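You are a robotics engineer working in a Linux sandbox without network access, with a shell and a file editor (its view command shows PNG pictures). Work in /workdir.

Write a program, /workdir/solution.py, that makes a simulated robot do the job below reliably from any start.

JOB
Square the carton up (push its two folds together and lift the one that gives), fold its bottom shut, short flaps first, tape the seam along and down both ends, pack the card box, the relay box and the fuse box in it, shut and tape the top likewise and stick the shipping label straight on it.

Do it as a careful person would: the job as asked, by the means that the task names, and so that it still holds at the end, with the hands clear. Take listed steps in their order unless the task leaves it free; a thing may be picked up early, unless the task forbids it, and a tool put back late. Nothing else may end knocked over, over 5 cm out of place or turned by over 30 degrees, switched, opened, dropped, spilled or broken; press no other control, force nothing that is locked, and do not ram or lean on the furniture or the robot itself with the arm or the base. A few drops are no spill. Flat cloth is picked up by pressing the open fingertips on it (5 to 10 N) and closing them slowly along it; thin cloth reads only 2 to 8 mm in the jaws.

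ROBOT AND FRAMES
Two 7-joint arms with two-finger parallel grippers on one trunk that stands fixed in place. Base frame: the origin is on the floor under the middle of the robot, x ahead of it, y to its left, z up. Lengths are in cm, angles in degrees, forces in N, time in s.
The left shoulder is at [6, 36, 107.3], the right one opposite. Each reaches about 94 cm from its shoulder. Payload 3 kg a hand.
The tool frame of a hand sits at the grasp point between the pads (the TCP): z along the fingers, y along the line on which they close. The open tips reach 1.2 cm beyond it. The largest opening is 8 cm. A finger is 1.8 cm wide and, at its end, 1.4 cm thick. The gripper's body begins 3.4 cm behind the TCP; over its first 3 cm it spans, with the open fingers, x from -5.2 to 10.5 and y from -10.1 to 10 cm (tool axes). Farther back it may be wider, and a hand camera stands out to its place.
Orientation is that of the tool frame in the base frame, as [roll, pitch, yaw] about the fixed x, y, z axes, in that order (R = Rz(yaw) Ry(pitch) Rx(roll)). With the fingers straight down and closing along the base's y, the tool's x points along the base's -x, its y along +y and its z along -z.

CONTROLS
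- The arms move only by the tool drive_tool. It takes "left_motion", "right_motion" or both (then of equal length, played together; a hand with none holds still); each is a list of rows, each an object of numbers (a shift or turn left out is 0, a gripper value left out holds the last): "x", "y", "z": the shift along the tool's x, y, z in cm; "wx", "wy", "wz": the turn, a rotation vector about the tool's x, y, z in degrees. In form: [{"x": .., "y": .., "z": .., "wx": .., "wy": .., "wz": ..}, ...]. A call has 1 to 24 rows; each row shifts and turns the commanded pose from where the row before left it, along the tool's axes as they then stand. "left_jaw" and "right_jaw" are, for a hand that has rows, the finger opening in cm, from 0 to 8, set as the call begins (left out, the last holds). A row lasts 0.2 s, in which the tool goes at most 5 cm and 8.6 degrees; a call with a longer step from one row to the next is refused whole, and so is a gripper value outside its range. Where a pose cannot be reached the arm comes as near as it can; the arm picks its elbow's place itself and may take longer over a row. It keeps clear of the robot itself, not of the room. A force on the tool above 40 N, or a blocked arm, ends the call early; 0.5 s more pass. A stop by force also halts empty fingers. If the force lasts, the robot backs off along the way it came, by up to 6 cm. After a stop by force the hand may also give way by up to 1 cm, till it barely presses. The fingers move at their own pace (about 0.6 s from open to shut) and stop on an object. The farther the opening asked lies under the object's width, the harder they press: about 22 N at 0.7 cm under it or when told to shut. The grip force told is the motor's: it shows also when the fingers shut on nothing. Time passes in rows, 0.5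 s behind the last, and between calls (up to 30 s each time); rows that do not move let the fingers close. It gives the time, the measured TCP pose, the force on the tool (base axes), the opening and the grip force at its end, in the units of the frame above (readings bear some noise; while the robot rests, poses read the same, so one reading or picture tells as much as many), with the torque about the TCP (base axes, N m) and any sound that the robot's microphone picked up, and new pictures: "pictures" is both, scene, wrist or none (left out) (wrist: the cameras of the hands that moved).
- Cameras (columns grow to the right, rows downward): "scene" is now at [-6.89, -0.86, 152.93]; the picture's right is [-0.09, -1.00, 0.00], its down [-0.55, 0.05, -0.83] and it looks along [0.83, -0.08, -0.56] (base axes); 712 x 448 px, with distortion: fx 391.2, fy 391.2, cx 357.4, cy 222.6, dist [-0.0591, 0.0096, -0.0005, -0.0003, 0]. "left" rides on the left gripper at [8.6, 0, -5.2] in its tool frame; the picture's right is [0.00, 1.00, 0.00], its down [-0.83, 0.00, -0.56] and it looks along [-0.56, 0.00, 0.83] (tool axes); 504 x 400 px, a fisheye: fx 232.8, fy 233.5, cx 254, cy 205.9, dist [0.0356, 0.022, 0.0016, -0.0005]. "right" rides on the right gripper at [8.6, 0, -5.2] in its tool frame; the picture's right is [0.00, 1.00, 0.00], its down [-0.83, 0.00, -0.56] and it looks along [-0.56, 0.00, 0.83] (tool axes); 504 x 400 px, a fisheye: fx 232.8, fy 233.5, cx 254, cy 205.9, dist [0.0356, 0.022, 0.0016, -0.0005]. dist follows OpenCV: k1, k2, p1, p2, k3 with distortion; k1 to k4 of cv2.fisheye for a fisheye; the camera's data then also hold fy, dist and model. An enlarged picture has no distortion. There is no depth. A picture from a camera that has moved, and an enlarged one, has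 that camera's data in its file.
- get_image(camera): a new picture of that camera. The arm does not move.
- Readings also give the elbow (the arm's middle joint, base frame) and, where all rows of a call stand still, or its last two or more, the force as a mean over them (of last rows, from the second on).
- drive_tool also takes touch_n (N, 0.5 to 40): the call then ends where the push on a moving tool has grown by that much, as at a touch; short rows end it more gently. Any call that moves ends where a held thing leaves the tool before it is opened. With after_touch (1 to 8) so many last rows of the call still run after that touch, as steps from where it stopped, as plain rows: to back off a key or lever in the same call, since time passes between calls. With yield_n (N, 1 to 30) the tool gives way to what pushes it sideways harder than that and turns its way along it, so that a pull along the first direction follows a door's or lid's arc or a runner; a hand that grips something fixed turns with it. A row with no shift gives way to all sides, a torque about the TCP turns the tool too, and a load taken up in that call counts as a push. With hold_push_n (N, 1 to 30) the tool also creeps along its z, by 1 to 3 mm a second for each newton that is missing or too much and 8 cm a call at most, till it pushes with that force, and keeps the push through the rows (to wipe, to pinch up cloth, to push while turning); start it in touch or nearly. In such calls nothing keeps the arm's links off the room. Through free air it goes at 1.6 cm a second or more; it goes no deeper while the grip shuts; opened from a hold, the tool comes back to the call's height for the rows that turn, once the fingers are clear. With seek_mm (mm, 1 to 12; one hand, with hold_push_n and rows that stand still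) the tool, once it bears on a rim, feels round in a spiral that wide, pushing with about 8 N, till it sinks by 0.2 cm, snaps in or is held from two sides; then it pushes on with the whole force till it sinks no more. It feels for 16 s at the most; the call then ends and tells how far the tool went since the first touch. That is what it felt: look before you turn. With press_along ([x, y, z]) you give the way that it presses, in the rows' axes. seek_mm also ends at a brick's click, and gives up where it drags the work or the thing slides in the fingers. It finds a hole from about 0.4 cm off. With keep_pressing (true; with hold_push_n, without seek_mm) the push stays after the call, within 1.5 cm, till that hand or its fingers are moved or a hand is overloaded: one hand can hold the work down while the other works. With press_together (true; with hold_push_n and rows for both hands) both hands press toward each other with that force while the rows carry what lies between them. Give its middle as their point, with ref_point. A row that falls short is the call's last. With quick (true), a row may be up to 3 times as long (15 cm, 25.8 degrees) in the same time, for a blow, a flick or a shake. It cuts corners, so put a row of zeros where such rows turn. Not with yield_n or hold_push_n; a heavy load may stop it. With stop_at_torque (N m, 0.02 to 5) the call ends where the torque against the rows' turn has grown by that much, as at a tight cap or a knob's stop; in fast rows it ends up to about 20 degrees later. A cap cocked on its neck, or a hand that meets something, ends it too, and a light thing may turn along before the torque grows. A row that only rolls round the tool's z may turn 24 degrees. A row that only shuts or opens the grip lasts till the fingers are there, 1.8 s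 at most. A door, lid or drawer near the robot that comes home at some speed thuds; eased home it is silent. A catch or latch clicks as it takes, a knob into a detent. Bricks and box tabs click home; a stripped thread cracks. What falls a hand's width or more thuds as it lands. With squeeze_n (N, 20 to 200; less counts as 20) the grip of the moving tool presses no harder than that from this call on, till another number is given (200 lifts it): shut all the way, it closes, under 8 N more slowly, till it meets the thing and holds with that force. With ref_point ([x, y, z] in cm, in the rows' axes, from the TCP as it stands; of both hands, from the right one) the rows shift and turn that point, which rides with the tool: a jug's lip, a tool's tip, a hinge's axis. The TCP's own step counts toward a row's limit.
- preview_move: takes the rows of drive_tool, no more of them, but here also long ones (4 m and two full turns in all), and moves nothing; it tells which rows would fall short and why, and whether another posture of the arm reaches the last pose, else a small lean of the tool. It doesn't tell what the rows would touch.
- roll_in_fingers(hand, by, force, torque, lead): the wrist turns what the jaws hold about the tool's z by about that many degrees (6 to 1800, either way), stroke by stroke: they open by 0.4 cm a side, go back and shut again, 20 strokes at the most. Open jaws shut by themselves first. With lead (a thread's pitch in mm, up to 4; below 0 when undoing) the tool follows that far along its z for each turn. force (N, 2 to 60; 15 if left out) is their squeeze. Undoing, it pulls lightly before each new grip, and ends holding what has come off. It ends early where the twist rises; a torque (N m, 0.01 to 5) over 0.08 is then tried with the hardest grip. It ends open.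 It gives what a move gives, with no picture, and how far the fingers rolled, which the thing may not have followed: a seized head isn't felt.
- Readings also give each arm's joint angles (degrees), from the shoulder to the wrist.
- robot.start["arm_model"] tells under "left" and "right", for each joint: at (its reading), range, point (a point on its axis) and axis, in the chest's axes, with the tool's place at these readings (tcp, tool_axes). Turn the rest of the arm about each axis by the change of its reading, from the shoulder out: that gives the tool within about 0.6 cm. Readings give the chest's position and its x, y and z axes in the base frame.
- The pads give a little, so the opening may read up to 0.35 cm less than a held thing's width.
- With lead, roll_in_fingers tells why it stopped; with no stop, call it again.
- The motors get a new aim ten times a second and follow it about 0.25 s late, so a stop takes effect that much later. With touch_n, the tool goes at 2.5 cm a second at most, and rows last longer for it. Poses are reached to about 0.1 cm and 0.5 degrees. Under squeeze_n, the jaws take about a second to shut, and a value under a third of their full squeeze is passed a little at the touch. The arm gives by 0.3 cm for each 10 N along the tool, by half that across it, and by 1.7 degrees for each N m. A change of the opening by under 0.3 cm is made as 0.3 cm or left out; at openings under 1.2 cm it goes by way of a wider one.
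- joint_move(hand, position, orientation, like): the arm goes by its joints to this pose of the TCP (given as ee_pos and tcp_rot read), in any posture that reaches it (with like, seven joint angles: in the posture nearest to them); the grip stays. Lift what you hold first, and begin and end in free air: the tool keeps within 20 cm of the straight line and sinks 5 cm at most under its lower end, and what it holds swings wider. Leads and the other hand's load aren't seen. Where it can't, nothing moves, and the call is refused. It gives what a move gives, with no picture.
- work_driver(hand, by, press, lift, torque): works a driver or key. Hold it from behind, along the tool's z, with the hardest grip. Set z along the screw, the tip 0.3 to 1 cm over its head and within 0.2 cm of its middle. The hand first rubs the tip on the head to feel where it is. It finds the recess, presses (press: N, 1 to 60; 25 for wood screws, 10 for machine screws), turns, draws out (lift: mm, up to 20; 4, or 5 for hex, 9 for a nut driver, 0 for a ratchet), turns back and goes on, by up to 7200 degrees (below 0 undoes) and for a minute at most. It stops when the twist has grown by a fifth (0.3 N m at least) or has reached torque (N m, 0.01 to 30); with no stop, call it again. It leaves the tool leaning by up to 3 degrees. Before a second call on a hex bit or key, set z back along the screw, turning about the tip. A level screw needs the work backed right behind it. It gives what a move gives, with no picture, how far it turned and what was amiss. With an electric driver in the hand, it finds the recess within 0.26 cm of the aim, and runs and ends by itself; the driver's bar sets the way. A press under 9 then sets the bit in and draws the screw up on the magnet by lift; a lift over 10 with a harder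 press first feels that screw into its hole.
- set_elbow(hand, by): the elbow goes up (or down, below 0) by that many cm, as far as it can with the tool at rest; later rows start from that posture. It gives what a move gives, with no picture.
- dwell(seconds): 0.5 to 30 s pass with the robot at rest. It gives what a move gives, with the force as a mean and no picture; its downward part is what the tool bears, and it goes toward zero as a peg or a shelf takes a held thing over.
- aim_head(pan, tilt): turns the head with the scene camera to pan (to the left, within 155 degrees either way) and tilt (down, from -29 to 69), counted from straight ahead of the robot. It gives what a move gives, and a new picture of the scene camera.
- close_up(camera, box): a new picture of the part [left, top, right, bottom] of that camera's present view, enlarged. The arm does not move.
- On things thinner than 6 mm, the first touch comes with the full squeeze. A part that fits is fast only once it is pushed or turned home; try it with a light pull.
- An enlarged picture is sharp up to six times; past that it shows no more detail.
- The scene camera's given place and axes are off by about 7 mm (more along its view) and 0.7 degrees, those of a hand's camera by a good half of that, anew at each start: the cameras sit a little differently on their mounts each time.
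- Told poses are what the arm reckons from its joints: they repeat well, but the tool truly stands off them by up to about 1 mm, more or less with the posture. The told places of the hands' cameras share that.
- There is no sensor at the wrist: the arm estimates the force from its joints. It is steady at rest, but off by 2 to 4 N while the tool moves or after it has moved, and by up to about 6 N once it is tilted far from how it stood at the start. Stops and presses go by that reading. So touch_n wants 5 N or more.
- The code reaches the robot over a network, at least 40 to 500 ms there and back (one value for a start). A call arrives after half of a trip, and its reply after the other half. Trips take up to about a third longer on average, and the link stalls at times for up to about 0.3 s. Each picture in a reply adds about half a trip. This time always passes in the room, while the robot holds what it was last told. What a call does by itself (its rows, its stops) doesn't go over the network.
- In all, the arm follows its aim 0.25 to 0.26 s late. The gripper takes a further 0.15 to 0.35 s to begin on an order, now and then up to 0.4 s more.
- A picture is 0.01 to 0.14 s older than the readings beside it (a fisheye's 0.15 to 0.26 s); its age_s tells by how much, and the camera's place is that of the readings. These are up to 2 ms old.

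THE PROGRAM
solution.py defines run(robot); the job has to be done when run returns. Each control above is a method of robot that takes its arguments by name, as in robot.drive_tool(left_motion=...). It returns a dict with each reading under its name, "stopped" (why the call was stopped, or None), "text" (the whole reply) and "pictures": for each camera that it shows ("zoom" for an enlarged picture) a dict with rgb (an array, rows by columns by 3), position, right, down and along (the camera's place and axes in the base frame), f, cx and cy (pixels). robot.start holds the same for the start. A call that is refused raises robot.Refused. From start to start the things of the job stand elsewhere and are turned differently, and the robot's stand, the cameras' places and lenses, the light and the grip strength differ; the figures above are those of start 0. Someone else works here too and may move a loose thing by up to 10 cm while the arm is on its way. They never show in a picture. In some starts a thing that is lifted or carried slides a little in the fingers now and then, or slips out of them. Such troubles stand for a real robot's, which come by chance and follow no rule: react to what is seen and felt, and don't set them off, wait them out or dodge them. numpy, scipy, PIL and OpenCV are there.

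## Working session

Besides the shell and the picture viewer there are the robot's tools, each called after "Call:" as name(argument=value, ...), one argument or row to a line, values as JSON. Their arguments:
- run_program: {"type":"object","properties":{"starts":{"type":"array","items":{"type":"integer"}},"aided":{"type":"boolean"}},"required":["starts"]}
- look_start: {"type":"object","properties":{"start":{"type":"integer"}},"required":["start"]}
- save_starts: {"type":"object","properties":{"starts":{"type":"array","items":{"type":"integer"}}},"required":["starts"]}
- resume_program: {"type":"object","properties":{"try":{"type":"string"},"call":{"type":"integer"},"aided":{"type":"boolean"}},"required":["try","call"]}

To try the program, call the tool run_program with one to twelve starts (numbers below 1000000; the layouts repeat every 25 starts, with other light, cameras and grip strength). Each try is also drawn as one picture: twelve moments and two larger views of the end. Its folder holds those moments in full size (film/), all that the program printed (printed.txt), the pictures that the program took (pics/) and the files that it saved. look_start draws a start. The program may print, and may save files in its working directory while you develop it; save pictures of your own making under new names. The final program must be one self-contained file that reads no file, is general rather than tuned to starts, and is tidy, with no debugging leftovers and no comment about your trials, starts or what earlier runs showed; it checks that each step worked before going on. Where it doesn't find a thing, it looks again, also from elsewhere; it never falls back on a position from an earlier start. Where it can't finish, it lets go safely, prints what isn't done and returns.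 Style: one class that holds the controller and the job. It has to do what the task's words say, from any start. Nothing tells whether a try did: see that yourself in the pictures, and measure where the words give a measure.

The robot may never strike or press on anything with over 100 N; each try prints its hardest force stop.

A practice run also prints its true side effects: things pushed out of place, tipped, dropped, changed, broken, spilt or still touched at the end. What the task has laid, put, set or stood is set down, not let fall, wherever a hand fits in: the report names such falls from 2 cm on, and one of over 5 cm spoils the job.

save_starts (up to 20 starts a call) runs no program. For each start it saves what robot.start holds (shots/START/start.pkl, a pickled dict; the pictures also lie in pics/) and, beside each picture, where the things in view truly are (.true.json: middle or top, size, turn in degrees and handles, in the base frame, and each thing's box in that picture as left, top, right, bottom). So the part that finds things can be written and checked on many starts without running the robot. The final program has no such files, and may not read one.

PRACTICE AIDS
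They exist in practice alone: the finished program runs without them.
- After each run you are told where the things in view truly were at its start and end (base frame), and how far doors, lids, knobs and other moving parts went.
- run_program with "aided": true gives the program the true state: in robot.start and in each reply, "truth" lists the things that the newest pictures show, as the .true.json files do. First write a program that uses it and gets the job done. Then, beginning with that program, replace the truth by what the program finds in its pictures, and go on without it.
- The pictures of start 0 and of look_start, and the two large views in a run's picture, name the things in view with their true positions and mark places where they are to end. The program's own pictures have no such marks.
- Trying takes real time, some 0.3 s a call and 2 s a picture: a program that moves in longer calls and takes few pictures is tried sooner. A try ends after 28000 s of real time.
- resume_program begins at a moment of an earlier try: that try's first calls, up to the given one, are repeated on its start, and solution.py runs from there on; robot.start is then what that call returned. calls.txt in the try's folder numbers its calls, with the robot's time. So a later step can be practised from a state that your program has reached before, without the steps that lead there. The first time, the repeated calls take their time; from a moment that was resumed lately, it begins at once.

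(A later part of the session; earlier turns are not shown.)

```bash
cd /workdir && cat src/e_box.py src/f_erect.py src/g_fold.py
```

```text
    # ------------------------------------------------------------ handling the boxes

    def room(self, poses, opening, *but):
        """The least gap between a hand in these poses and the things."""
        others = self.bulk(*but)
        return min(gap(hand_parts(pose, opening), others) for pose in poses)

    def free_opening(self, hand, name, pose, grasp, room):
        """The widest opening with which the hand has room for this grasp of the box at pose, or None."""
        target, width = within(pose, grasp), self.size(name)[1]
        if reachable(hand, target) and reachable(hand, raised(target, 11)):
            for opening in (8, width + 2, width + 0.9):
                if (self.room([raised(target, z) for z in (0, 3, 6)], opening, name) >= room
                        and gap(hand_parts(target, opening), self.solid(name, pose)) > 0.3):
                    return opening
        return None

    def free_spots(self, name, wanted):
        """Wanted places for a box that leave room for the fingers, from the handiest on."""
        now, others, size = self.things[name], self.bulk(name), self.size(name)
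        spots = [vec(x, y, now[2] + wrap(yaw - now[2], 180)) for x in np.arange(self.front + 3, 90, 1.5)
                 for y in np.arange(self.left_edge - 3, -12, -1.5) for yaw in (0, 45, 90, 135)]
        spots = [spot for spot in spots if (abs(spot - now) > (1, 1, 10)).any()]
        for spot in sorted(spots, key=lambda s: np.hypot(*(s - now)[:2]) + abs(s[2] - now[2]) / 30 + max(s[0] - 70, 0)):
            x, y, _ = abs(rz(spot[2])) @ size / 2
            if spot[0] - x > self.front - 1 and spot[1] + y < self.left_edge:
                free = gap(on_table([cuboid(UP, size / 2 + (0, 1.5, 0))], spot), others) > 1.2
                if free and all(wanted(name, spot + (error, error, 0)) for error in (-0.5, 0.5)):
                    yield spot

    def route(self, name, grasp, spot, heights):
        """The poses that take a box to the spot at the lowest of the heights at which it gets by, or None."""
        now, others = self.things[name], self.bulk(name)
        stations = np.linspace(now, spot, int(np.hypot(*(spot - now)[:2]) / 2 + abs(spot[2] - now[2]) / 15) + 2)
        for height in heights:
            way = [raised(within(station, grasp), height) for station in stations]
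            boxes = [placed(self.solid(name, station), height * UP, np.eye(3)) for station in stations[1:]]
            if min(gap(box, others) for box in boxes) > 0.7 and self.room(way[1:], self.size(name)[1], name) > 0.4:
                return way
        return None

    def plan_shift(self, names, wanted, lifted=True):
        """The easiest way to carry, or else drag, one of the boxes to a spot where it is wanted, or None."""
        spots = {name: list(itertools.islice(self.free_spots(name, wanted), 150 if lifted else 25)) for name in names}
        for room, hand, name in itertools.product((0.8, 0.2), HANDS, names):
            now = self.things[name]
            for grasp in box_grasps(self.size(name), lifted):
                opening = self.free_opening(hand, name, now, grasp, room)
                for spot in spots[name] if opening else ():
                    twist = wrist_angle(hand, within(spot, grasp)) - wrist_angle(hand, within(now, grasp))
                    if abs(twist) < 150 and self.free_opening(hand, name, spot, grasp, 0.6):
                        heights = (1.5, 4.6, 9, 20) if lifted else (0.3,)
                        if self.route(name, grasp, spot, heights):
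                            return hand, name, grasp, opening, spot, heights
        return None

    def plan_unblocking(self, name):
        """A move that frees a box which can't be lifted where it lies: of a neighbour, or a drag of the box itself."""
        def apart(other, pose):
            return gap(self.solid(other, pose), self.solid(name, self.things[name])) > 5

        def handy(_, pose):
            plain = itertools.islice(box_grasps(self.size(name), True), 2)
            return any(self.free_opening(LEFT, name, pose, grasp, 1) for grasp in plain)

        near = [other for other in BOXES if other != name and other in self.things and not apart(other, self.things[other])]
        return (self.plan_shift(near, lambda other, pose: apart(other, pose) and self.out_of_the_way(other, pose))
                or self.plan_shift([name], handy, lifted=False))

    def take(self, hand, name, grasp, opening):
        """Closes the hand on a box. Returns False, with the hand clear, if the box has been moved."""
        self.reach(hand, raised(within(self.things[name], grasp), 6.5), opening)
        if not self.stayed(name, hand):
            return False
        target, width = within(self.things[name], grasp), self.size(name)[1]
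        if self.move({hand: [raised(target, 4), target]}, step=1, touch=8):
            if self.clasp(hand, name, width, 20, 0.5 + 6 * abs(grasp[1][0, 1])):
                return True
            self.grip(hand, opening)
        self.lift(hand, 11)
        self.find(name)
        self.load = None
        return False

    def carry(self, hand, name, grasp, spot, heights):
        """Takes the held box to the spot and sets it down."""
        way = self.route(name, grasp, spot, heights) or [self.aim[hand]]
        self.move({hand: way + [raised(within(spot, grasp), heights[0])]}, step=2.5)
        self.move({hand: [raised(within(spot, grasp), -0.1)]}, step=0.8, touch=8)
        self.things[name] = spot
        self.release(hand, 1.1)
        self.lift(hand, 11, step=2.5)

    def shift(self, names, wanted):
        """Moves those of the boxes that aren't where they are wanted(name, pose)."""
        for _ in range(3 * len(names) + 3):
            astray = [name for name in names if not wanted(name, self.things[name])]
            if not astray:
                return
            plan = self.plan_shift(astray, wanted) or next(filter(None, map(self.plan_unblocking, astray)), None)
            if not plan:
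                raise RuntimeError(f'there is no way to move the {astray[0]}')
            hand, name, grasp, opening, spot, heights = plan
            self.park(RIGHT if hand == LEFT else LEFT)
            if self.take(hand, name, grasp, opening):
                self.carry(hand, name, grasp, spot, heights)
                self.stayed(name, hand)
        raise RuntimeError('a box does not stay where it is needed')
    # ------------------------------------------------------------ erecting the carton

    def flat_goal(self):
        return vec(self.front + 8.5, -16, 0)

    def out_of_the_way(self, name, pose):
        """Whether a box leaves room for the carton and for the left hand that works on it."""
        goal = self.flat_goal()
        lane = on_table([cuboid((0, 22, 2), (3.5, 13, 2)), cuboid((1, 0, 2), (14, 18, 2))], goal)
        fold = on_table([cuboid((-3, HALF_L, 2), (11, 1.5, 2))], self.things['carton'])
        return gap(self.solid(name, pose), np.vstack([lane, fold])) > 1.5

    def slide_flat(self):
        """Clamps the flat carton between the closed fingertips and slides it within easy reach."""
        def fingertips(hand, inward, z=TABLE + 0.3):
            return at_fold(hand, offset, inward + BOARD * (abs(offset) > HALF_H), z, roll=15)

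        def merit(x, hand):
            pose = at_fold(hand, x, -1, TABLE + 0.3, roll=15)
            poses = [within(flat, pose) for flat in np.linspace(self.things['carton'], goal, 4)]
            return min(self.room(poses, 0, 'carton'), 1) - abs(x) / 20 - 50 * max(stretch(hand, poses[0]) - 0.99, 0)

        # The carton creeps a little in the clamp, so the hands go on that much farther.
        goal = moved(self.flat_goal(), np.clip(self.flat_goal()[0] - self.things['carton'][0], -1.2, 1.2))
        offset = max((0, -3, 3, -8, 8, -11), key=lambda x: min(merit(x, hand) for hand in HANDS))
        for hand in HANDS:
            self.reach(hand, within(self.things['carton'], fingertips(hand, -1, TABLE + 11)), 0)
        if not self.stayed('carton', *HANDS):
            return
        flat = self.things['carton']
        self.together(lambda hand: [fingertips(hand, -1, TABLE + 4)], frame=flat, step=2.5)
        if self.together(lambda hand: [fingertips(hand, -1)], frame=flat, step=1, touch=8):
            inward = self.press(INWARD, fingertips, flat, 10, 1.5)
            way = np.linspace(flat, goal, 8)
            self.together(lambda hand: [within(station, fingertips(hand, inward)) for station in way], step=1.2, turn=3)
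            self.together(lambda hand: [fingertips(hand, -1)], frame=goal, step=1)
            self.things['carton'] = self.flat_goal()
        self.together(lambda hand: [raised(self.aim[hand], 11)], step=2.5)

    def prepare_flat(self):
        """Makes room, brings the flat carton to its place and leaves the hands over its folds."""
        for _ in range(6):
            self.shift(list(BOXES), self.out_of_the_way)
            if (abs(self.things['carton'] - self.flat_goal()) > (2.2, 2, 4)).any():
                self.slide_flat()
                continue
            for hand in HANDS:
                self.reach(hand, within(self.things['carton'], at_fold(hand, 0, -1, TABLE + 11)), 5)
            if self.stayed('carton', *HANDS):
                return
        raise RuntimeError('the flat carton does not come to its place')

    def square_up(self):
        """Pushes the two folds together, lifts the right one, which gives, and swings it over the top."""
        def low(hand, inward):
            return at_fold(hand, 0, inward, TABLE + (0.3 if hand == LEFT else 0.8))

        def swung(hand, angle):
            if hand == LEFT:
                tilt, back = np.interp(angle, (45, 75), (8, 20)), np.interp(angle, (30, 60, 88, 102), (0, 0.4, 0.8, 13))
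                return at_fold(hand, 0, -back, TABLE + 0.3 + 0.015 * tilt + np.interp(angle, (88, 102), (0, 5)), tilt)
            radius = 2 * HALF_W - np.interp(angle, (22, 45, 80, 100), (0, 0.3, 0.3, 0.6))
            return at_fold(hand, 0, 2 * HALF_W - radius * cos(angle) - BOARD * sin(angle),
                           TABLE + BOARD * (1 - cos(angle)) + radius * sin(angle))

        for push in (24, 28, 32):
            self.prepare_flat()
            flat = self.things['carton']
            self.together(lambda hand: [raised(low(hand, -1), 4)], frame=flat, step=2.5)
            if not self.together(lambda hand: [low(hand, -1)], frame=flat, step=1, touch=8):
                raise RuntimeError('something lies beside the folds')
            self.press(INWARD, low, flat, push, 3)
            self.lift(RIGHT, 3, step=0.3)
            self.together(lambda hand: [swung(hand, angle) for angle in range(18, 103, 7)], frame=flat, step=1.2)
            # Folded card springs back: bend it on to its stop, then let it come back slowly.
            self.move({RIGHT: [swung(RIGHT, angle) for angle in (109, 116, 123)]}, flat, step=1.2)
            self.move({RIGHT: [swung(RIGHT, angle) for angle in (130, 137, 144)]}, flat, step=0.5, touch=12)
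            self.move({RIGHT: [swung(RIGHT, angle) for angle in range(123, 66, -7)]}, flat, step=0.5, touch=10)
            self.lift(RIGHT, 6, step=1.5)
            self.park()
            view = self.zoom(skeleton(lying_carton(flat, 60)))
            numbers, share = refine([view], self.mounts, lambda trial: [(lying_carton(trial, trial[3]), 'brown')],
                                    (*flat, 75), (3, 3, 10, 20), (3, 1.2, 0.5), self.bulk('carton'))
            if share > 0.6 and numbers[3] > 58:
                self.things['carton'], self.angles[0] = numbers[:3], numbers[3]
                return
            self.find('carton')
        raise RuntimeError('the carton does not open')

    def hands_beside(self, pose, jaws, margin):
        """Brings both hands to pose(hand, inward) in the carton's frame, a little short of its walls."""
        def above(hand):
            place, axes = raised(pose(hand, -margin - 1), 16)
            half_way = [(place, ry(-90) @ axes)] if axes[2, 0] > 0.5 else []    # the way round that the wrist can go
            return half_way + [(place, axes), raised(pose(hand, -margin), 6)]

        for _ in range(4):
            carton = self.things['carton']
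            for hand in HANDS:
                self.reach(hand, self.aloft(hand, (within(carton, pose(hand, -9))[0], leaning(hand, 0))), jaws)
            if self.stayed('carton', *HANDS):
                carton = self.things['carton']
                self.together(above, frame=carton)
                if self.together(lambda hand: [pose(hand, -margin)], frame=carton, step=1, touch=10):
                    return carton
                self.together(lambda hand: [raised(self.aim[hand], 16)], step=2)
        raise RuntimeError('the hands do not get beside the carton')

    def hoist(self, held, frame):
        """Clamps the carton between the hands and lifts it off the table. Returns how far in they press."""
        inward = max(self.press(INWARD, held, frame, 12, 2.5), 0.6)
        self.together(lambda hand: [held(hand, inward), raised(held(hand, inward), 4)], frame=frame, step=1)
        return self.press(INWARD, lambda hand, depth: raised(held(hand, depth), 4), frame, 12, inward + 1.2, inward)

    def set_down(self, held, inward, frame):
        """Lowers the clamped carton till the hands are at held(hand, inward), and takes them away."""
        if self.pressing(INWARD, frame) < 4:
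            raise RuntimeError('the carton has left the hands')
        self.together(lambda hand: [raised(held(hand, inward), 2)], frame=frame, step=2)
        self.together(lambda hand: [held(hand, inward)], frame=frame, step=0.4)
        self.together(lambda hand: [held(hand, -3)], frame=frame, step=0.7)
        self.together(lambda hand: [raised(held(hand, -7.5), 21)], frame=frame)

    def slide_carton(self, goal, from_above=False):
        """Clamps the half shut carton and slides it. From above, the hands pass over the gun, but only push sideways."""
        def held(hand, inward):
            if from_above:
                return tip_at(vec(0, SIDE[hand] * (HALF_W + BOARD - inward), self.rim - 2), leaning(hand, 10), -0.9)
            return sideways(hand, vec(0, 0, self.rim - 3.3), 0, HALF_W + BOARD - inward, 8)

        carton = self.hands_beside(held, 7, 2)
        inward = self.press(INWARD, held, carton, 12, 2.5)
        way = np.linspace(carton, goal, 6)
        self.together(lambda hand: [within(station, held(hand, inward)) for station in way], step=1, turn=3)
        self.things['carton'] = goal
        self.together(lambda hand: [held(hand, -2), raised(held(hand, -7.5), 18)], frame=goal, step=2)
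        self.find('carton')

    def stand_up(self):
        """Squeezes the tube square between both hands and stands it on its top flaps."""
        def held(hand, inward, z=TABLE + 11.2, roll=-90, y=-11.2 * cos(self.angles[0]) / sin(self.angles[0])):
            return sideways(hand, vec(0, y, z), roll, HALF_L + BOARD - inward)

        if not self.rim:
            inward = self.hoist(held, self.hands_beside(held, np.interp(self.angles[0], (60, 72), (4, 7)), 4))
            goal = vec(min(self.front + 12.8, 70.5) + 2.35, self.bench[1], 0)
            self.together(lambda hand: [held(hand, inward, TABLE + 22, roll, 0) for roll in range(-90, 1, 15)],
                          frame=goal, step=2, turn=6)
            self.set_down(lambda hand, depth: held(hand, depth, TABLE + 13.5, 0, 0), inward, goal)
            self.things['carton'], self.rim, self.angles[0] = moved(goal, -2.35, 0, 90), BOTTOM_RIM, 90
        self.find('carton')


    # ------------------------------------------------------------ folding the bottom

    def fold_short_flaps(self):
        """Folds both short flaps far past flat with the inner fingers, since they spring back by nearly half."""
        def fork(hand, inward, up):
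            place = vec(SIDE[hand] * (HALF_L + 5.5 - inward), 0, BOTTOM_RIM - BOARD + up + TIP)
            return place, rz(-90) @ DOWN

        carton = self.approach('carton', {hand: fork(hand, -5, 14) for hand in HANDS}, 8)
        for way in (((-3, 6.5), (2, 6), (3, 3.5), (3.3, -3.6), (2, -3.6)), ((3.3, -3.6), (3.3, 5), (0, 14))):
            self.together(lambda hand: [fork(hand, *station) for station in way], frame=carton, step=1)
        self.expect(0, 90, 0, 90)

    def spin(self):
        """Turns the carton by a long flap till its seam points away from the robot."""
        grasp = vec(0, -HALF_W - BOARD / 2, BOTTOM_RIM + FLAP - 1.3), DOWN
        carton = self.approach('carton', {RIGHT: raised(grasp, 6)}, 4)
        self.move({RIGHT: [grasp]}, carton, step=1.5)
        self.grip(RIGHT, 0)
        self.move({RIGHT: [within(station, grasp) for station in np.linspace(carton, self.bench, 18)]}, turn=6)
        self.things['carton'] = self.bench
        self.grip(RIGHT, 4)
        self.lift(RIGHT, 6)
        self.find('carton')
        if (abs(self.things['carton'] - self.bench) > (2, 3, 8)).any():
            raise RuntimeError('the carton has not followed the hand')

    def fold_long_flaps(self):
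        """Presses both long flaps flat, so that they stay about half shut."""
        def pushing(hand, angle):
            return on_flap(hand, BOTTOM_RIM, angle, 35, 0, 5.5)

        carton = self.approach('carton', {hand: raised(pushing(hand, -50), 10) for hand in HANDS}, 6)
        for angles in (range(-50, 96, 13), (95,), range(80, -11, -15)):
            self.together(lambda hand: [pushing(hand, angle) for angle in angles], frame=carton, step=1.5)
        self.expect(45, 90, 45, 90)
```

```bash
cd /workdir && cat src/h_gun.py src/h_tape.py
```

```text
    # ------------------------------------------------------------ handling the gun

    def close_on_gun(self, grasp, side=0):
        """Goes the last bit to a grasp of the handle and closes the hand."""
        if not (self.move({RIGHT: [grasp]}, step=1, touch=10) and self.clasp(RIGHT, 'gun', 2.2 + abs(sin(side)))):
            self.grip(RIGHT, 6)
            raise RuntimeError('the gun is not in the hand')

    def leave_gun(self):
        self.release(RIGHT, 3)
        self.move({RIGHT: [backed(self.aim[RIGHT], 11)]}, step=2, loose=True)

    def grip_gun(self, grasp):
        gun = self.approach('gun', {RIGHT: (grasp[0] + (-4, 0, 11), grasp[1])}, 5)
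        self.move({RIGHT: [raised(grasp, 4)]}, gun, step=2)
        self.close_on_gun(within(gun, grasp))

    def slide_gun(self, goal):
        self.grip_gun(on_handle(-10))
        self.move({RIGHT: [on_handle(-10)]}, goal, step=0.7, turn=3)
        self.things['gun'] = goal
        self.leave_gun()

    def slide_gun_home(self):
        self.find('gun')
        if (abs(self.things['gun'] - self.gun_home) > (1.5, 1.5, 10)).any():
            self.slide_gun(self.gun_home)
            self.find('gun')

    def spot_gun(self):
        """The place and axes of the gun, however it lies."""
        def shapes(trial):
            return list(zip(gun_parts(place + trial[:3], turned(axes, trial[3:])), ('red', 'orange')))

        low, high = vec(self.front - 3, -88, TABLE), vec(100, -10, TABLE + 26)
        self.find('carton')
        views = [self.zoom(list(itertools.product(*zip(low, high))))]
        for spots in GUN_LOOKOUTS:
            views += [self.visit(RIGHT, spot) or self.look(RIGHT) for spot in spots]
            place, axes = guess_gun(views, self.mounts, low, high)
            hidden = np.vstack([self.bulk('gun'), gun_parts(place, axes)[3][1:]])
            fit, share = refine(views, self.mounts, shapes, np.zeros(6), (1, 1, 1, 15, 8, 8), (2, 1.2, 0.6, 0.3), hidden)
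            if share > 0.6:
                return place + fit[:3], turned(axes, fit[3:])
        raise RuntimeError('the gun is not to be seen')

    def plan_gun_grasp(self, place, axes):
        """The numbers of the handiest grasp of the gun as it lies, or None."""
        def cost(option):
            along, _, flip, _ = option
            return 100 * handle_grasp(place, axes, *option)[1][2, 2] + abs(along + 8) + flip / 20

        pitches, sides = ((19, 0, -19), (0, 180)) if abs(axes[2, 2]) > 0.4 else ((70, 45, 19, 0, -19), (90, -90))
        others = np.vstack([self.bulk('gun'), [cuboid((80, -30, TABLE - 2), (40, 70, 2))]])
        for option in sorted(itertools.product((-4, -6, -8, -11, -14), pitches, (0, 180), sides), key=cost):
            way = [backed(handle_grasp(place, axes, *option), by) for by in (0, 5, 10)]
            if (way[0][1][2, 2] < -0.55 and all(reachable(RIGHT, pose, 1.02) for pose in way)
                    and min(gap(hand_parts(pose, 5), others) for pose in way) > 0.3
                    and gap(hand_parts(way[0], 5), np.vstack(gun_parts(place, axes))) > 0.05):
                return option
        return None

    def grasp_gun(self, place, axes, option):
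        grasp = handle_grasp(place, axes, *option)
        self.reach(RIGHT, backed(grasp, 10), 5)
        self.close_on_gun(grasp, option[3])
        return grasp

    def drag_gun(self, place, axes, option):
        """Drags the gun to the rack, handle toward the robot. If it is on its edge, it is then tipped toward its plate."""
        def on_rack(gun, up):
            z = TABLE - skeleton(np.vstack(gun_parts(0 * UP, gun)))[:, 2].min()
            return handle_grasp(vec(*self.rack[:2], z + up), gun, *option)

        grasp, (*_, flip, side) = self.grasp_gun(place, axes, option), option
        yaw = wrap(math.degrees(math.atan2(axes[1, 0], axes[0, 0])) + flip - 50) + 50 - flip
        resting = ry(-math.degrees(math.asin(axes[2, 0])) * abs(sin(side))) @ rx(-side)
        turns = [axes] + [rz(turn) @ resting for turn in np.linspace(yaw, self.rack[2], 6)]
        turns += [rz(self.rack[2]) @ rx(tip * sin(side)) @ resting for tip in (20, 40)]
        self.move({RIGHT: [raised(grasp, 1.5)] + [on_rack(turn, 1.5) for turn in turns]}, step=1.5, turn=5)
        self.move({RIGHT: [on_rack(turns[-1], 0)]}, step=0.7, touch=10)
        self.leave_gun()

    def flip_gun(self, place, axes):
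        """Lifts the upturned gun by the handle's end till it hangs from the fingers, turns it round and lays it down."""
        self.grasp_gun(place, axes, (-13.5, 0, 0, 180))
        self.grip(RIGHT, 0, 25)
        self.move({RIGHT: [(vec(2, 0, TABLE + 31), rz(yaw) @ DOWN) for yaw in (0, 90, 180)]}, self.rack, 2, 6)
        arc = [(vec(15 - 29 * sin(a), 0, TABLE + 29 * cos(a)), ry(-45) @ rz(180) @ DOWN) for a in range(0, 85, 12)]
        self.move({RIGHT: arc}, self.rack, 1.5, 5)
        self.leave_gun()

    def retrieve_gun(self):
        """Lays the fallen gun out again, one move at a time. If the hand has no room, the carton is moved aside."""
        for _ in range(7):
            place, axes = self.spot_gun()
            clear = axes[0, 0] > 0.8 and place[0] > self.front + 10 and place[1] < -53
            if clear and axes[2, 2] > 0.97:
                self.things['gun'] = vec(*place[:2], math.degrees(math.asin(axes[1, 0])))
                return
            option = self.plan_gun_grasp(place, axes)
            aside = [goal for goal in (moved(self.things['carton'], 0, y) for y in (9, 7, 5, 3))
                     if goal[1] < self.bench[1] + 11 and gap(self.carton(goal), self.bulk('carton', 'gun')) > 0.3]
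            if clear and axes[2, 2] < -0.9:
                self.flip_gun(place, axes)
            elif option:
                self.drag_gun(place, axes, option)
            elif aside:
                self.slide_carton(aside[0], from_above=True)
            else:
                break
        raise RuntimeError('the gun cannot be laid out again')

    # ------------------------------------------------------------ taping

    def sealed(self):
        """Whether tape shows on both sides of the seam, all along the top and down the near wall."""
        self.find('carton')
        way = [(x, 0.2) for x in np.linspace(11, -11.5, 10)] + [(-HALF_L - BOARD, z) for z in (-1, -2.3, -3.6)]
        points = np.array([[within(self.things['carton'], (vec(x, y, self.rim + z), DOWN))[0] for x, z in way]
                           for y in (-5, -0.8, 0.8, 5)])
        r, _, b = np.moveaxis(colours_at(self.zoom(points.reshape(-1, 3)), self.mounts, points), -1, 0)
        warmth = (r - b) / (r + b + 0.15)
        return (warmth[1:3] > np.median(warmth[::3]) + 0.11).all()

    def tape(self):
        """Fetches the gun, tapes the seam and lays the gun back."""
        if self.sealed():
            return
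        if (abs(self.things['carton'] - self.bench) > (1, 2.5, 4.5)).any():
            self.slide_carton(self.bench)
        self.find('gun')
        for _ in range(3):
            handle = within(self.things['gun'], on_handle())
            excess = 70 * (stretch(RIGHT, handle) - 0.99)
            if excess > 0.7:
                self.slide_gun(self.things['gun'] - excess * unit(from_shoulder(RIGHT, handle[0]) * (1, 1, 0)))
        self.grip_gun(on_handle())
        try:
            self.lay_tape()
        finally:
            if self.holds(RIGHT):
                self.lay_gun_back()
        if not self.sealed():
            raise RuntimeError('the tape does not cover the seam')

    def lay_gun_back(self):
        """Draws the gun off the carton to the side, which parts the tape, and lays it where it was."""
        (place, axes), gun = self.aim[RIGHT], self.things['gun']
        if place[1] > self.bench[1] - 8:
            rise, upright = TABLE + 7.8 + LEG - self.rim, axes[2, 0] > 0.7
            shifts = ((0, 0, 8), (-8, -20, 12)) if upright else ((-2, 0, 0), (-2, -14, rise), (8, -20, rise))
            self.move({RIGHT: [(place + rz(self.things['carton'][2]) @ shift, axes) for shift in shifts]}, step=1.8)
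        self.move({RIGHT: [raised(on_handle(), 10), raised(on_handle(), 3)]}, gun, step=3, turn=6)
        self.move({RIGHT: [on_handle()]}, gun, step=0.7, touch=10)
        self.leave_gun()

    def gun_sag(self):
        """How far the gun has slid through the fingers, and how far its roller hangs to the right."""
        def shapes(trial):
            sagged = gun @ ry(trial[2])
            return [(gun_parts(place + gun @ (trial[0], 0, trial[1]) - sagged @ HANDLE, sagged)[0], 'red')]

        place, axes = self.pose(RIGHT)
        gun = axes @ HOLD.T
        view = self.zoom(skeleton(grown(shapes(np.zeros(3))[0][0], 2)))
        (along, out, tilt), share = refine([view], self.mounts, shapes, np.zeros(3), (1, 0.5, 5), (1.5, 0.6, 0.3),
                                           grown(hand_parts((place, axes), 2.2), 0.3))
        return (max(along + 0.2, 0), out - (ROLLER - HANDLE)[0] * sin(tilt)) if share > 0.5 else (0, 0)

    def lay_tape(self):
        """Rolls the tape up the far wall, along the seam and down the near wall, while the left hand holds the carton."""
        def roll(*stations, twist=0, step=0.8):
            self.heard = ''
            self.move({RIGHT: [taping(x, top + z, lean, twist, slid) for x, z, lean in stations]}, lane, step, 4)

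        def steer(left):
            nonlocal slid, lane
            slid, right = self.gun_sag()
            lane = moved(carton, 0, left + right)

        def astride(z):
            return tip_at(vec(-7.7, 0, top + z), rz(-35) @ ry(-32) @ DOWN, 0.9)

        def aside(z):
            return tip_at(vec(min(71 - carton[0], 4), 5.8, top + z), leaning(LEFT, 35), 0.9)

        top, end, slid = self.rim + 0.2, HALF_L + BOARD + 1.2, 0.0
        carton = lane = self.approach('carton', {LEFT: astride(9)}, 8)
        if (abs(carton - self.bench) > (2.5, 4, 8)).any():
            raise RuntimeError('the carton has been moved')
        self.move({LEFT: [astride(-0.4)]}, carton, step=1)
        self.move({RIGHT: [raised(self.aim[RIGHT], 14), within(moved(carton, 0, -18), taping(-3, top + 11, 0))]}, step=3)
        roll((4, 11, 0), (end + 0.8, 4, 0), step=3)
        steer(0.3)
        roll((end + 0.8, -LEG, -1), step=1.5)
        # The tape is heard to unwind when it takes. If it doesn't, the roller is set on afresh.
        for z, twist in ((-LEG, 4), (-1.5, 6)):
            for left in (0.3, 0.3, 0.9, -0.3, 0.3):
                roll((end, z, -1), twist=twist, step=0.5)
                if 'rip' in self.heard:
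                    break
                roll((end + 0.8, z, -1))
                steer(left)
                roll((end + 0.8, z, -1))
                twist = 7
            else:
                raise RuntimeError('the tape does not take')
        roll((end, -0.7, -1), twist=twist)
        roll((end + 0.3, -0.7, 0))
        steer(0.1)
        roll((end + 0.2, 1, 0), (end - 1, 2.2, 0), (end - 2.7, 2.2, 0))
        slid += 1.1 - self.press({RIGHT: -UP}, lambda _, depth: taping(end - 2.7, top + 2 - depth, 0, 0, slid), lane, 9, 2.5)
        roll((end - 2.1, 0.9, 0), (2.5, 0.9, 0))
        self.angles = vec(90, 90, 90, 90, 90)
        self.move({LEFT: [astride(4), (vec(-7, 12, top + 8), rz(-55) @ ry(-32) @ DOWN), aside(5)]}, carton)
        self.move({LEFT: [aside(-0.5)]}, carton, step=1, jaws=6)
        roll((-4, 0.9, 0), (2 - end, 0.9, 10))
        roll(*[(1.5 - end, 1.6, lean) for lean in (15, 30, 45, 60, 75, 90)], (-end - 0.4, 1, 97), (-end - 0.4, -1, 97), step=2)
        inward = self.press({RIGHT: vec(1, 0, 0)}, lambda _, depth: taping(depth - end - 0.4, top - 1, 97, 0, slid),
                            lane, 8, 2.5, slack=4)
        roll((inward - end - 0.4, -LEG, 97), step=0.5)
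```

```bash
cd /workdir && cat src/i_pack.py src/j_label.py src/z_run.py
```

```text
    # ------------------------------------------------------------ packing

    def turn_over(self):
        """Takes the carton by its long walls and rolls it upright."""
        def held(hand, inward, x=2.5, z=TABLE + 12, roll=-180):
            return sideways(hand, vec(x, 0, z), roll, HALF_W + BOARD - inward, 8)

        if self.rim == BOTTOM_RIM:
            carton = self.hands_beside(held, 7, 2.5)
            inward = self.hoist(held, carton)
            self.together(lambda hand: [held(hand, inward, z=TABLE + 21)], frame=carton, step=2)
            self.together(lambda hand: [held(hand, inward, -2.5, TABLE + 22, roll) for roll in range(-180, 1, 15)],
                          frame=self.bench, step=2, turn=6)
            self.set_down(lambda hand, depth: held(hand, depth, -2.5, TABLE + 7, 0), inward, self.bench)
            self.things['carton'], self.rim, self.angles = self.bench, TOP_RIM, vec(90, 0, 0, 0, 0)
        self.find('carton')

    def spread_flaps(self):
        """Bends the long top flaps outward, to make room for the hand."""
        def hooked(hand, y, z, tilt):
            return beside(hand, 0, y, TOP_RIM + z, tilt)

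        carton = self.approach('carton', {hand: hooked(hand, 14, 17, 20) for hand in HANDS}, 4)
        for way in (((6.5, 11.7, 15), (6.5, 6.2, 15), (10, 6.2, 10), (13, 4.7, 10), (14.5, 1.7, 10), (14.5, 0, 10)),
                    ((14.5, 5, 10), (16, 14, 10))):
            self.together(lambda hand: [hooked(hand, *station) for station in way], frame=carton, step=2)
        self.expect(-45, 0, -45, 0)

    def packing_grasp(self, name, pose):
        """The grasp and the opening with which the right hand can take a box at this pose to the carton, or None."""
        for flip in (0, 180):
            grasp = vec(0, 0, TABLE + self.size(name)[2] - 0.7), rz(flip) @ DOWN @ ry(16)
            opening = self.free_opening(RIGHT, name, pose, grasp, 0.5)
            if opening:
                return grasp, opening
        return None

    def pack(self, name, x, roll, floor):
        """Sets a box crosswise on the floor height. The hand fills the carton's length, so it rolls to reach x."""
        def inside(up):
            z = floor + (height - 0.7) * cos(roll) + width / 2 * sin(roll) + up
            return vec(x, 0, z), ry(roll) @ rz(90) @ DOWN @ ry(16)

        for _ in range(4):
            self.shift([name], self.packing_grasp)
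            self.park(LEFT)
            grasp, opening = self.packing_grasp(name, self.things[name])
            if self.take(RIGHT, name, grasp, opening):
                break
        else:
            raise RuntimeError(f'the {name} does not come into the hand')
        carton, (_, width, height) = self.things['carton'], self.size(name)
        self.move({RIGHT: [raised(self.aim[RIGHT], 24), within(carton, inside(24))]}, step=2.5, turn=6)
        if self.move({RIGHT: [inside(1.5)]}, carton, step=1.5, touch=8):
            self.move({RIGHT: [inside(0.2)]}, carton, step=0.5, touch=8)
        if self.aim[RIGHT][0][2] > inside(4.2)[0][2]:
            self.move({RIGHT: [inside(24)]}, carton, step=2)
            self.carry(RIGHT, name, grasp, self.things[name], (24,))
            self.find('carton')
            raise RuntimeError(f'the {name} catches on something')
        self.release(RIGHT, 1.1)
        del self.things[name]
        self.move({RIGHT: [inside(5)]}, carton, step=1.5)

    def fell_in(self, name):
        """Whether a box that has slipped shows inside the open carton."""
        self.find('carton')
        carton = self.things['carton']
        self.visit(RIGHT, (carton[0] + 8.6, carton[1], 100, 0))
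        floor = (floor_plan((-11, -7.5), (45, 31), 0.5) + 3 * UP) @ rz(carton[2]).T + carton * (1, 1, 0)
        area = 0.25 * (likeness(colours_at(self.look(RIGHT), self.mounts, floor), COLOURS[name]) > 0.5).sum()
        return area > BOXES[name][0] * BOXES[name][1] / 2

    def pack_boxes(self):
        """Packs the card box and pushes it to the near end, then stacks the other two in the middle."""
        def pushing(x, z):
            return vec(x, 0, TABLE + z), ry(4) @ rz(90) @ DOWN @ ry(16)

        if 'card box' in self.things:
            self.pack('card box', -2.8, 20, TABLE + 0.7)
            self.move({RIGHT: [pushing(0.9, 9), pushing(0.9, 3.5)]}, self.things['carton'], step=1.5, jaws=0)
            self.grip(RIGHT, 8)
            self.move({RIGHT: [pushing(-1.1, 3.5), pushing(-0.6, 3.5)]}, self.things['carton'], step=0.7)
            self.lift(RIGHT, 24)
        floor = TABLE + 0.4
        for name, x in (('relay box', -0.8), ('fuse box', -1.1)):
            if name in self.things:
                self.pack(name, x, 8, floor)
                self.lift(RIGHT, 20)
            floor += self.size(name)[2]
        self.expect(-45, 0, -45, 0)

    # ------------------------------------------------------------ closing

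    def fold_top_short_flaps(self):
        """Folds both short flaps in by opening the jaws, and on down as far as the boxes allow."""
        def fork(hand, up):
            return beside(hand, -SIDE[hand] * (HALF_L + 2.3), 0, TOP_RIM + up, 18)

        carton = self.approach('carton', {hand: fork(hand, 14) for hand in (RIGHT, LEFT)}, 0)
        self.together(lambda hand: [fork(hand, 6.2)], frame=carton, step=1.5)
        for jaws in (2, 3.5, 5, 6.5, 8):
            self.together(lambda hand: [fork(hand, 6.2)], frame=carton, jaws=jaws)
        self.together(lambda hand: [fork(hand, -2.1)], frame=carton, step=1)
        self.together(lambda hand: [fork(hand, 14)], frame=carton, step=1.5)
        self.expect(-45, 65, -45, 65)

    def fold_top_long_flaps(self):
        """The right hand holds the short flaps flat till the left long flap lies on them, then folds the other."""
        def pushing(hand, angles):
            tilt, x = (np.interp(angles[0], (30, 90), (60, 50)), -5) if hand == LEFT else (50, 2)
            return [on_flap(hand, TOP_RIM, angle, tilt, x, np.interp(angle, (-20, 60), (7, 5))) for angle in angles]

        def at(hand, *stations):
            return [beside(hand, -5 if hand == LEFT else 0, y, TOP_RIM + z, tilt) for y, z, tilt in stations]

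        carton = self.approach('carton', {RIGHT: at(RIGHT, (1.5, 14, 15))[0], LEFT: at(LEFT, (24, 14, 40))[0]}, 8)
        self.move({RIGHT: at(RIGHT, (1.5, -1, 15))}, carton, step=1)
        self.move({LEFT: at(LEFT, (18, 3.7, 60))}, carton, step=2, jaws=6)
        self.move({LEFT: pushing(LEFT, range(-55, 36, 15))}, carton, step=1)
        self.move({LEFT: pushing(LEFT, range(60, 76, 15))}, carton, step=1)
        self.move({RIGHT: at(RIGHT, (2.5, 5.7, 15), (6, 13.7, 20), (22, 13.7, 35), (18, 3.7, 50))}, carton, step=2)
        self.move({LEFT: pushing(LEFT, [96])}, carton, step=1)
        self.move({RIGHT: pushing(RIGHT, range(-54, 97, 15))}, carton, step=1)
        self.together(lambda hand: pushing(hand, range(81, 5, -15)), frame=carton, step=1.5)
        self.expect(45, 90, 45, 90)


    # ------------------------------------------------------------ labelling

    def take_label(self, heading):
        """Pinches the corner that juts out of the feeder."""
        def pinch(z, pitch=32, back=0.0):
            return pinching(heading, TABLE + FEEDER[2] + 0.5 + z, pitch, back)

        label = self.approach('label', {LEFT: pinch(8, back=5)}, 2.5)
        self.move({LEFT: [pinch(0, back=4)]}, label, step=2)
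        if not self.move({LEFT: [pinch(0)]}, label, step=1, touch=10):
            raise RuntimeError('something is in the way of the label')
        self.grip(LEFT, 0)
        self.move({LEFT: [pinch(3, 28, 0.3), pinch(12, 24, 2)]}, label, step=1)

    def label_error(self, spot, slope):
        """How far the label is off the spot (x, y, yaw), when it slopes down to the carton's top by so much."""
        def shapes(trial):
            axes = rz(trial[2]) @ ry(trial[3]) @ rx(trial[4])
            middle = vec(*trial[:2], TOP_RIM + 0.2 + 7.5 * sin(slope))
            return [(placed(sheet_parts(LABEL, vec(0, 0, 0), 0), middle, axes), 'white')]

        guess, hand = (*spot, slope, slope), hand_parts(self.pose(LEFT), 0)
        view = self.zoom(skeleton(grown(shapes(guess)[0][0], 3)))
        pose, share = refine([view], self.mounts, shapes, guess, (3, 3, 15, 4, 4), (2.5, 1, 0.4), grown(hand, 0.4))
        if share < 0.5:
            raise RuntimeError('the label is not on the carton')
        return vec(*((pose[:3] - spot) @ rz(spot[2]))[:2], pose[2] - spot[2])

    def lay_label(self):
        """Lays the label straight on the left flap, tacks it with the right hand and lets go."""
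        def pinch(z, back=0.0):
            return pinching(heading, TOP_RIM + 0.2 + z, 24, back)

        label, heading = self.things['label'], max(-60, -72 - self.things['label'][2])
        on_feeder = self.opening(LEFT) > 0.5 or self.settle('label', [self.zoom(skeleton(feeder_parts(label)))], label)
        if on_feeder:
            self.take_label(heading)
        self.glance('carton')
        frame = spot = moved(self.things['carton'], 0, 4.2)
        if on_feeder:
            self.move({LEFT: [pinch(10)]}, frame, step=2.5)
        else:
            self.reach(LEFT, within(frame, pinch(10)))
        for tries_left in (3, 2, 1, 0):
            self.move({LEFT: [pinch(6), pinch(2.5)]}, frame, step=1)
            error = self.label_error(spot, 10)
            if (abs(error) < (0.8, 0.3, 1.2)).all() or not tries_left:
                break
            self.lift(LEFT, 3.5, step=1)
            frame = moved(frame, *-error)
        self.reach(RIGHT, within(spot, dab(4.2, -2.5, 5, 25)), 0)
        self.press({RIGHT: -UP}, lambda _, depth: dab(4.2, -2.5, 0.8 - depth, 25), spot, 8, 2)
        self.move({LEFT: [pinch(2.8)] * 3}, frame, jaws=1.3)
        self.move({LEFT: [pinch(2.8, 4)]}, frame, step=0.6)

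    def press_label(self):
        """Presses the label down all over, and checks that it lies straight."""
        spot = moved(self.things['carton'], 0, 4.2)
        self.park(LEFT)
        self.reach(RIGHT, within(spot, dab(1.6, -2.7, 3)), 5)
        for x, y in itertools.product((1.6, -1.6), (-2.7, 0, 2.7)):
            self.move({RIGHT: [raised(self.aim[RIGHT], 1.2), within(spot, dab(x, y, 1))]}, step=2)
            self.move({RIGHT: [dab(x, y, -1)]}, spot, step=0.25, touch=12)
        self.find('carton')
        if (abs(self.label_error(moved(self.things['carton'], 0, 4.2), 0)) > (3, 1, 5)).any():
            raise RuntimeError('the label is not straight')

    # ------------------------------------------------------------ the whole job

    def steps(self):
        return [('find the things', self.survey), ('square the carton up', self.square_up),
                ('stand it upside down', self.stand_up), ('fold the short bottom flaps', self.fold_short_flaps),
                ('turn the carton lengthwise', self.spin), ('fold the long bottom flaps', self.fold_long_flaps),
                ('tape the bottom', self.tape), ('turn the carton upright', self.turn_over),
                ('open its top', self.spread_flaps), ('pack the boxes', self.pack_boxes),
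                ('fold the short top flaps', self.fold_top_short_flaps),
                ('fold the long top flaps', self.fold_top_long_flaps), ('tape the top', self.tape),
                ('lay the label on', self.lay_label), ('press it down', self.press_label),
                ('put the gun in its place', self.slide_gun_home)]

    def retrieve(self):
        """Looks for what has left the hands in some unknown way."""
        if any(map(self.holds, HANDS)):
            self.let_go()
        if self.load == 'gun':
            self.retrieve_gun()
        elif not self.seek(self.load):
            if self.rim != TOP_RIM or not self.fell_in(self.load):
                raise RuntimeError(f'the {self.load} is lost')
            del self.things[self.load]
        self.load = None

    def attempt(self, action):
        """Returns whether the action went well. If it did not, the hands are taken clear."""
        try:
            action()
            return True
        except (RuntimeError, ValueError, self.robot.Refused) as trouble:
            print(f'Trouble: {trouble}')
        try:
            self.let_go()
        except (RuntimeError, ValueError, self.robot.Refused) as trouble:
            print(f'The hands are not clear: {trouble}')
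        return False

    def perform(self, step):
        """Does a step, and begins it again if it goes wrong. Returns whether it is done."""
        for _ in range(4):
            if self.attempt(step):
                return True
            if self.load and not self.attempt(self.retrieve):
                self.attempt(self.retrieve)
        return False

    def work(self):
        steps = self.steps()
        while steps and self.perform(steps[0][1]):
            del steps[0]
        print('Not done: ' + ', '.join(what for what, _ in steps) if steps else 'The job is done.')


def run(robot):
    Packer(robot).work()
```

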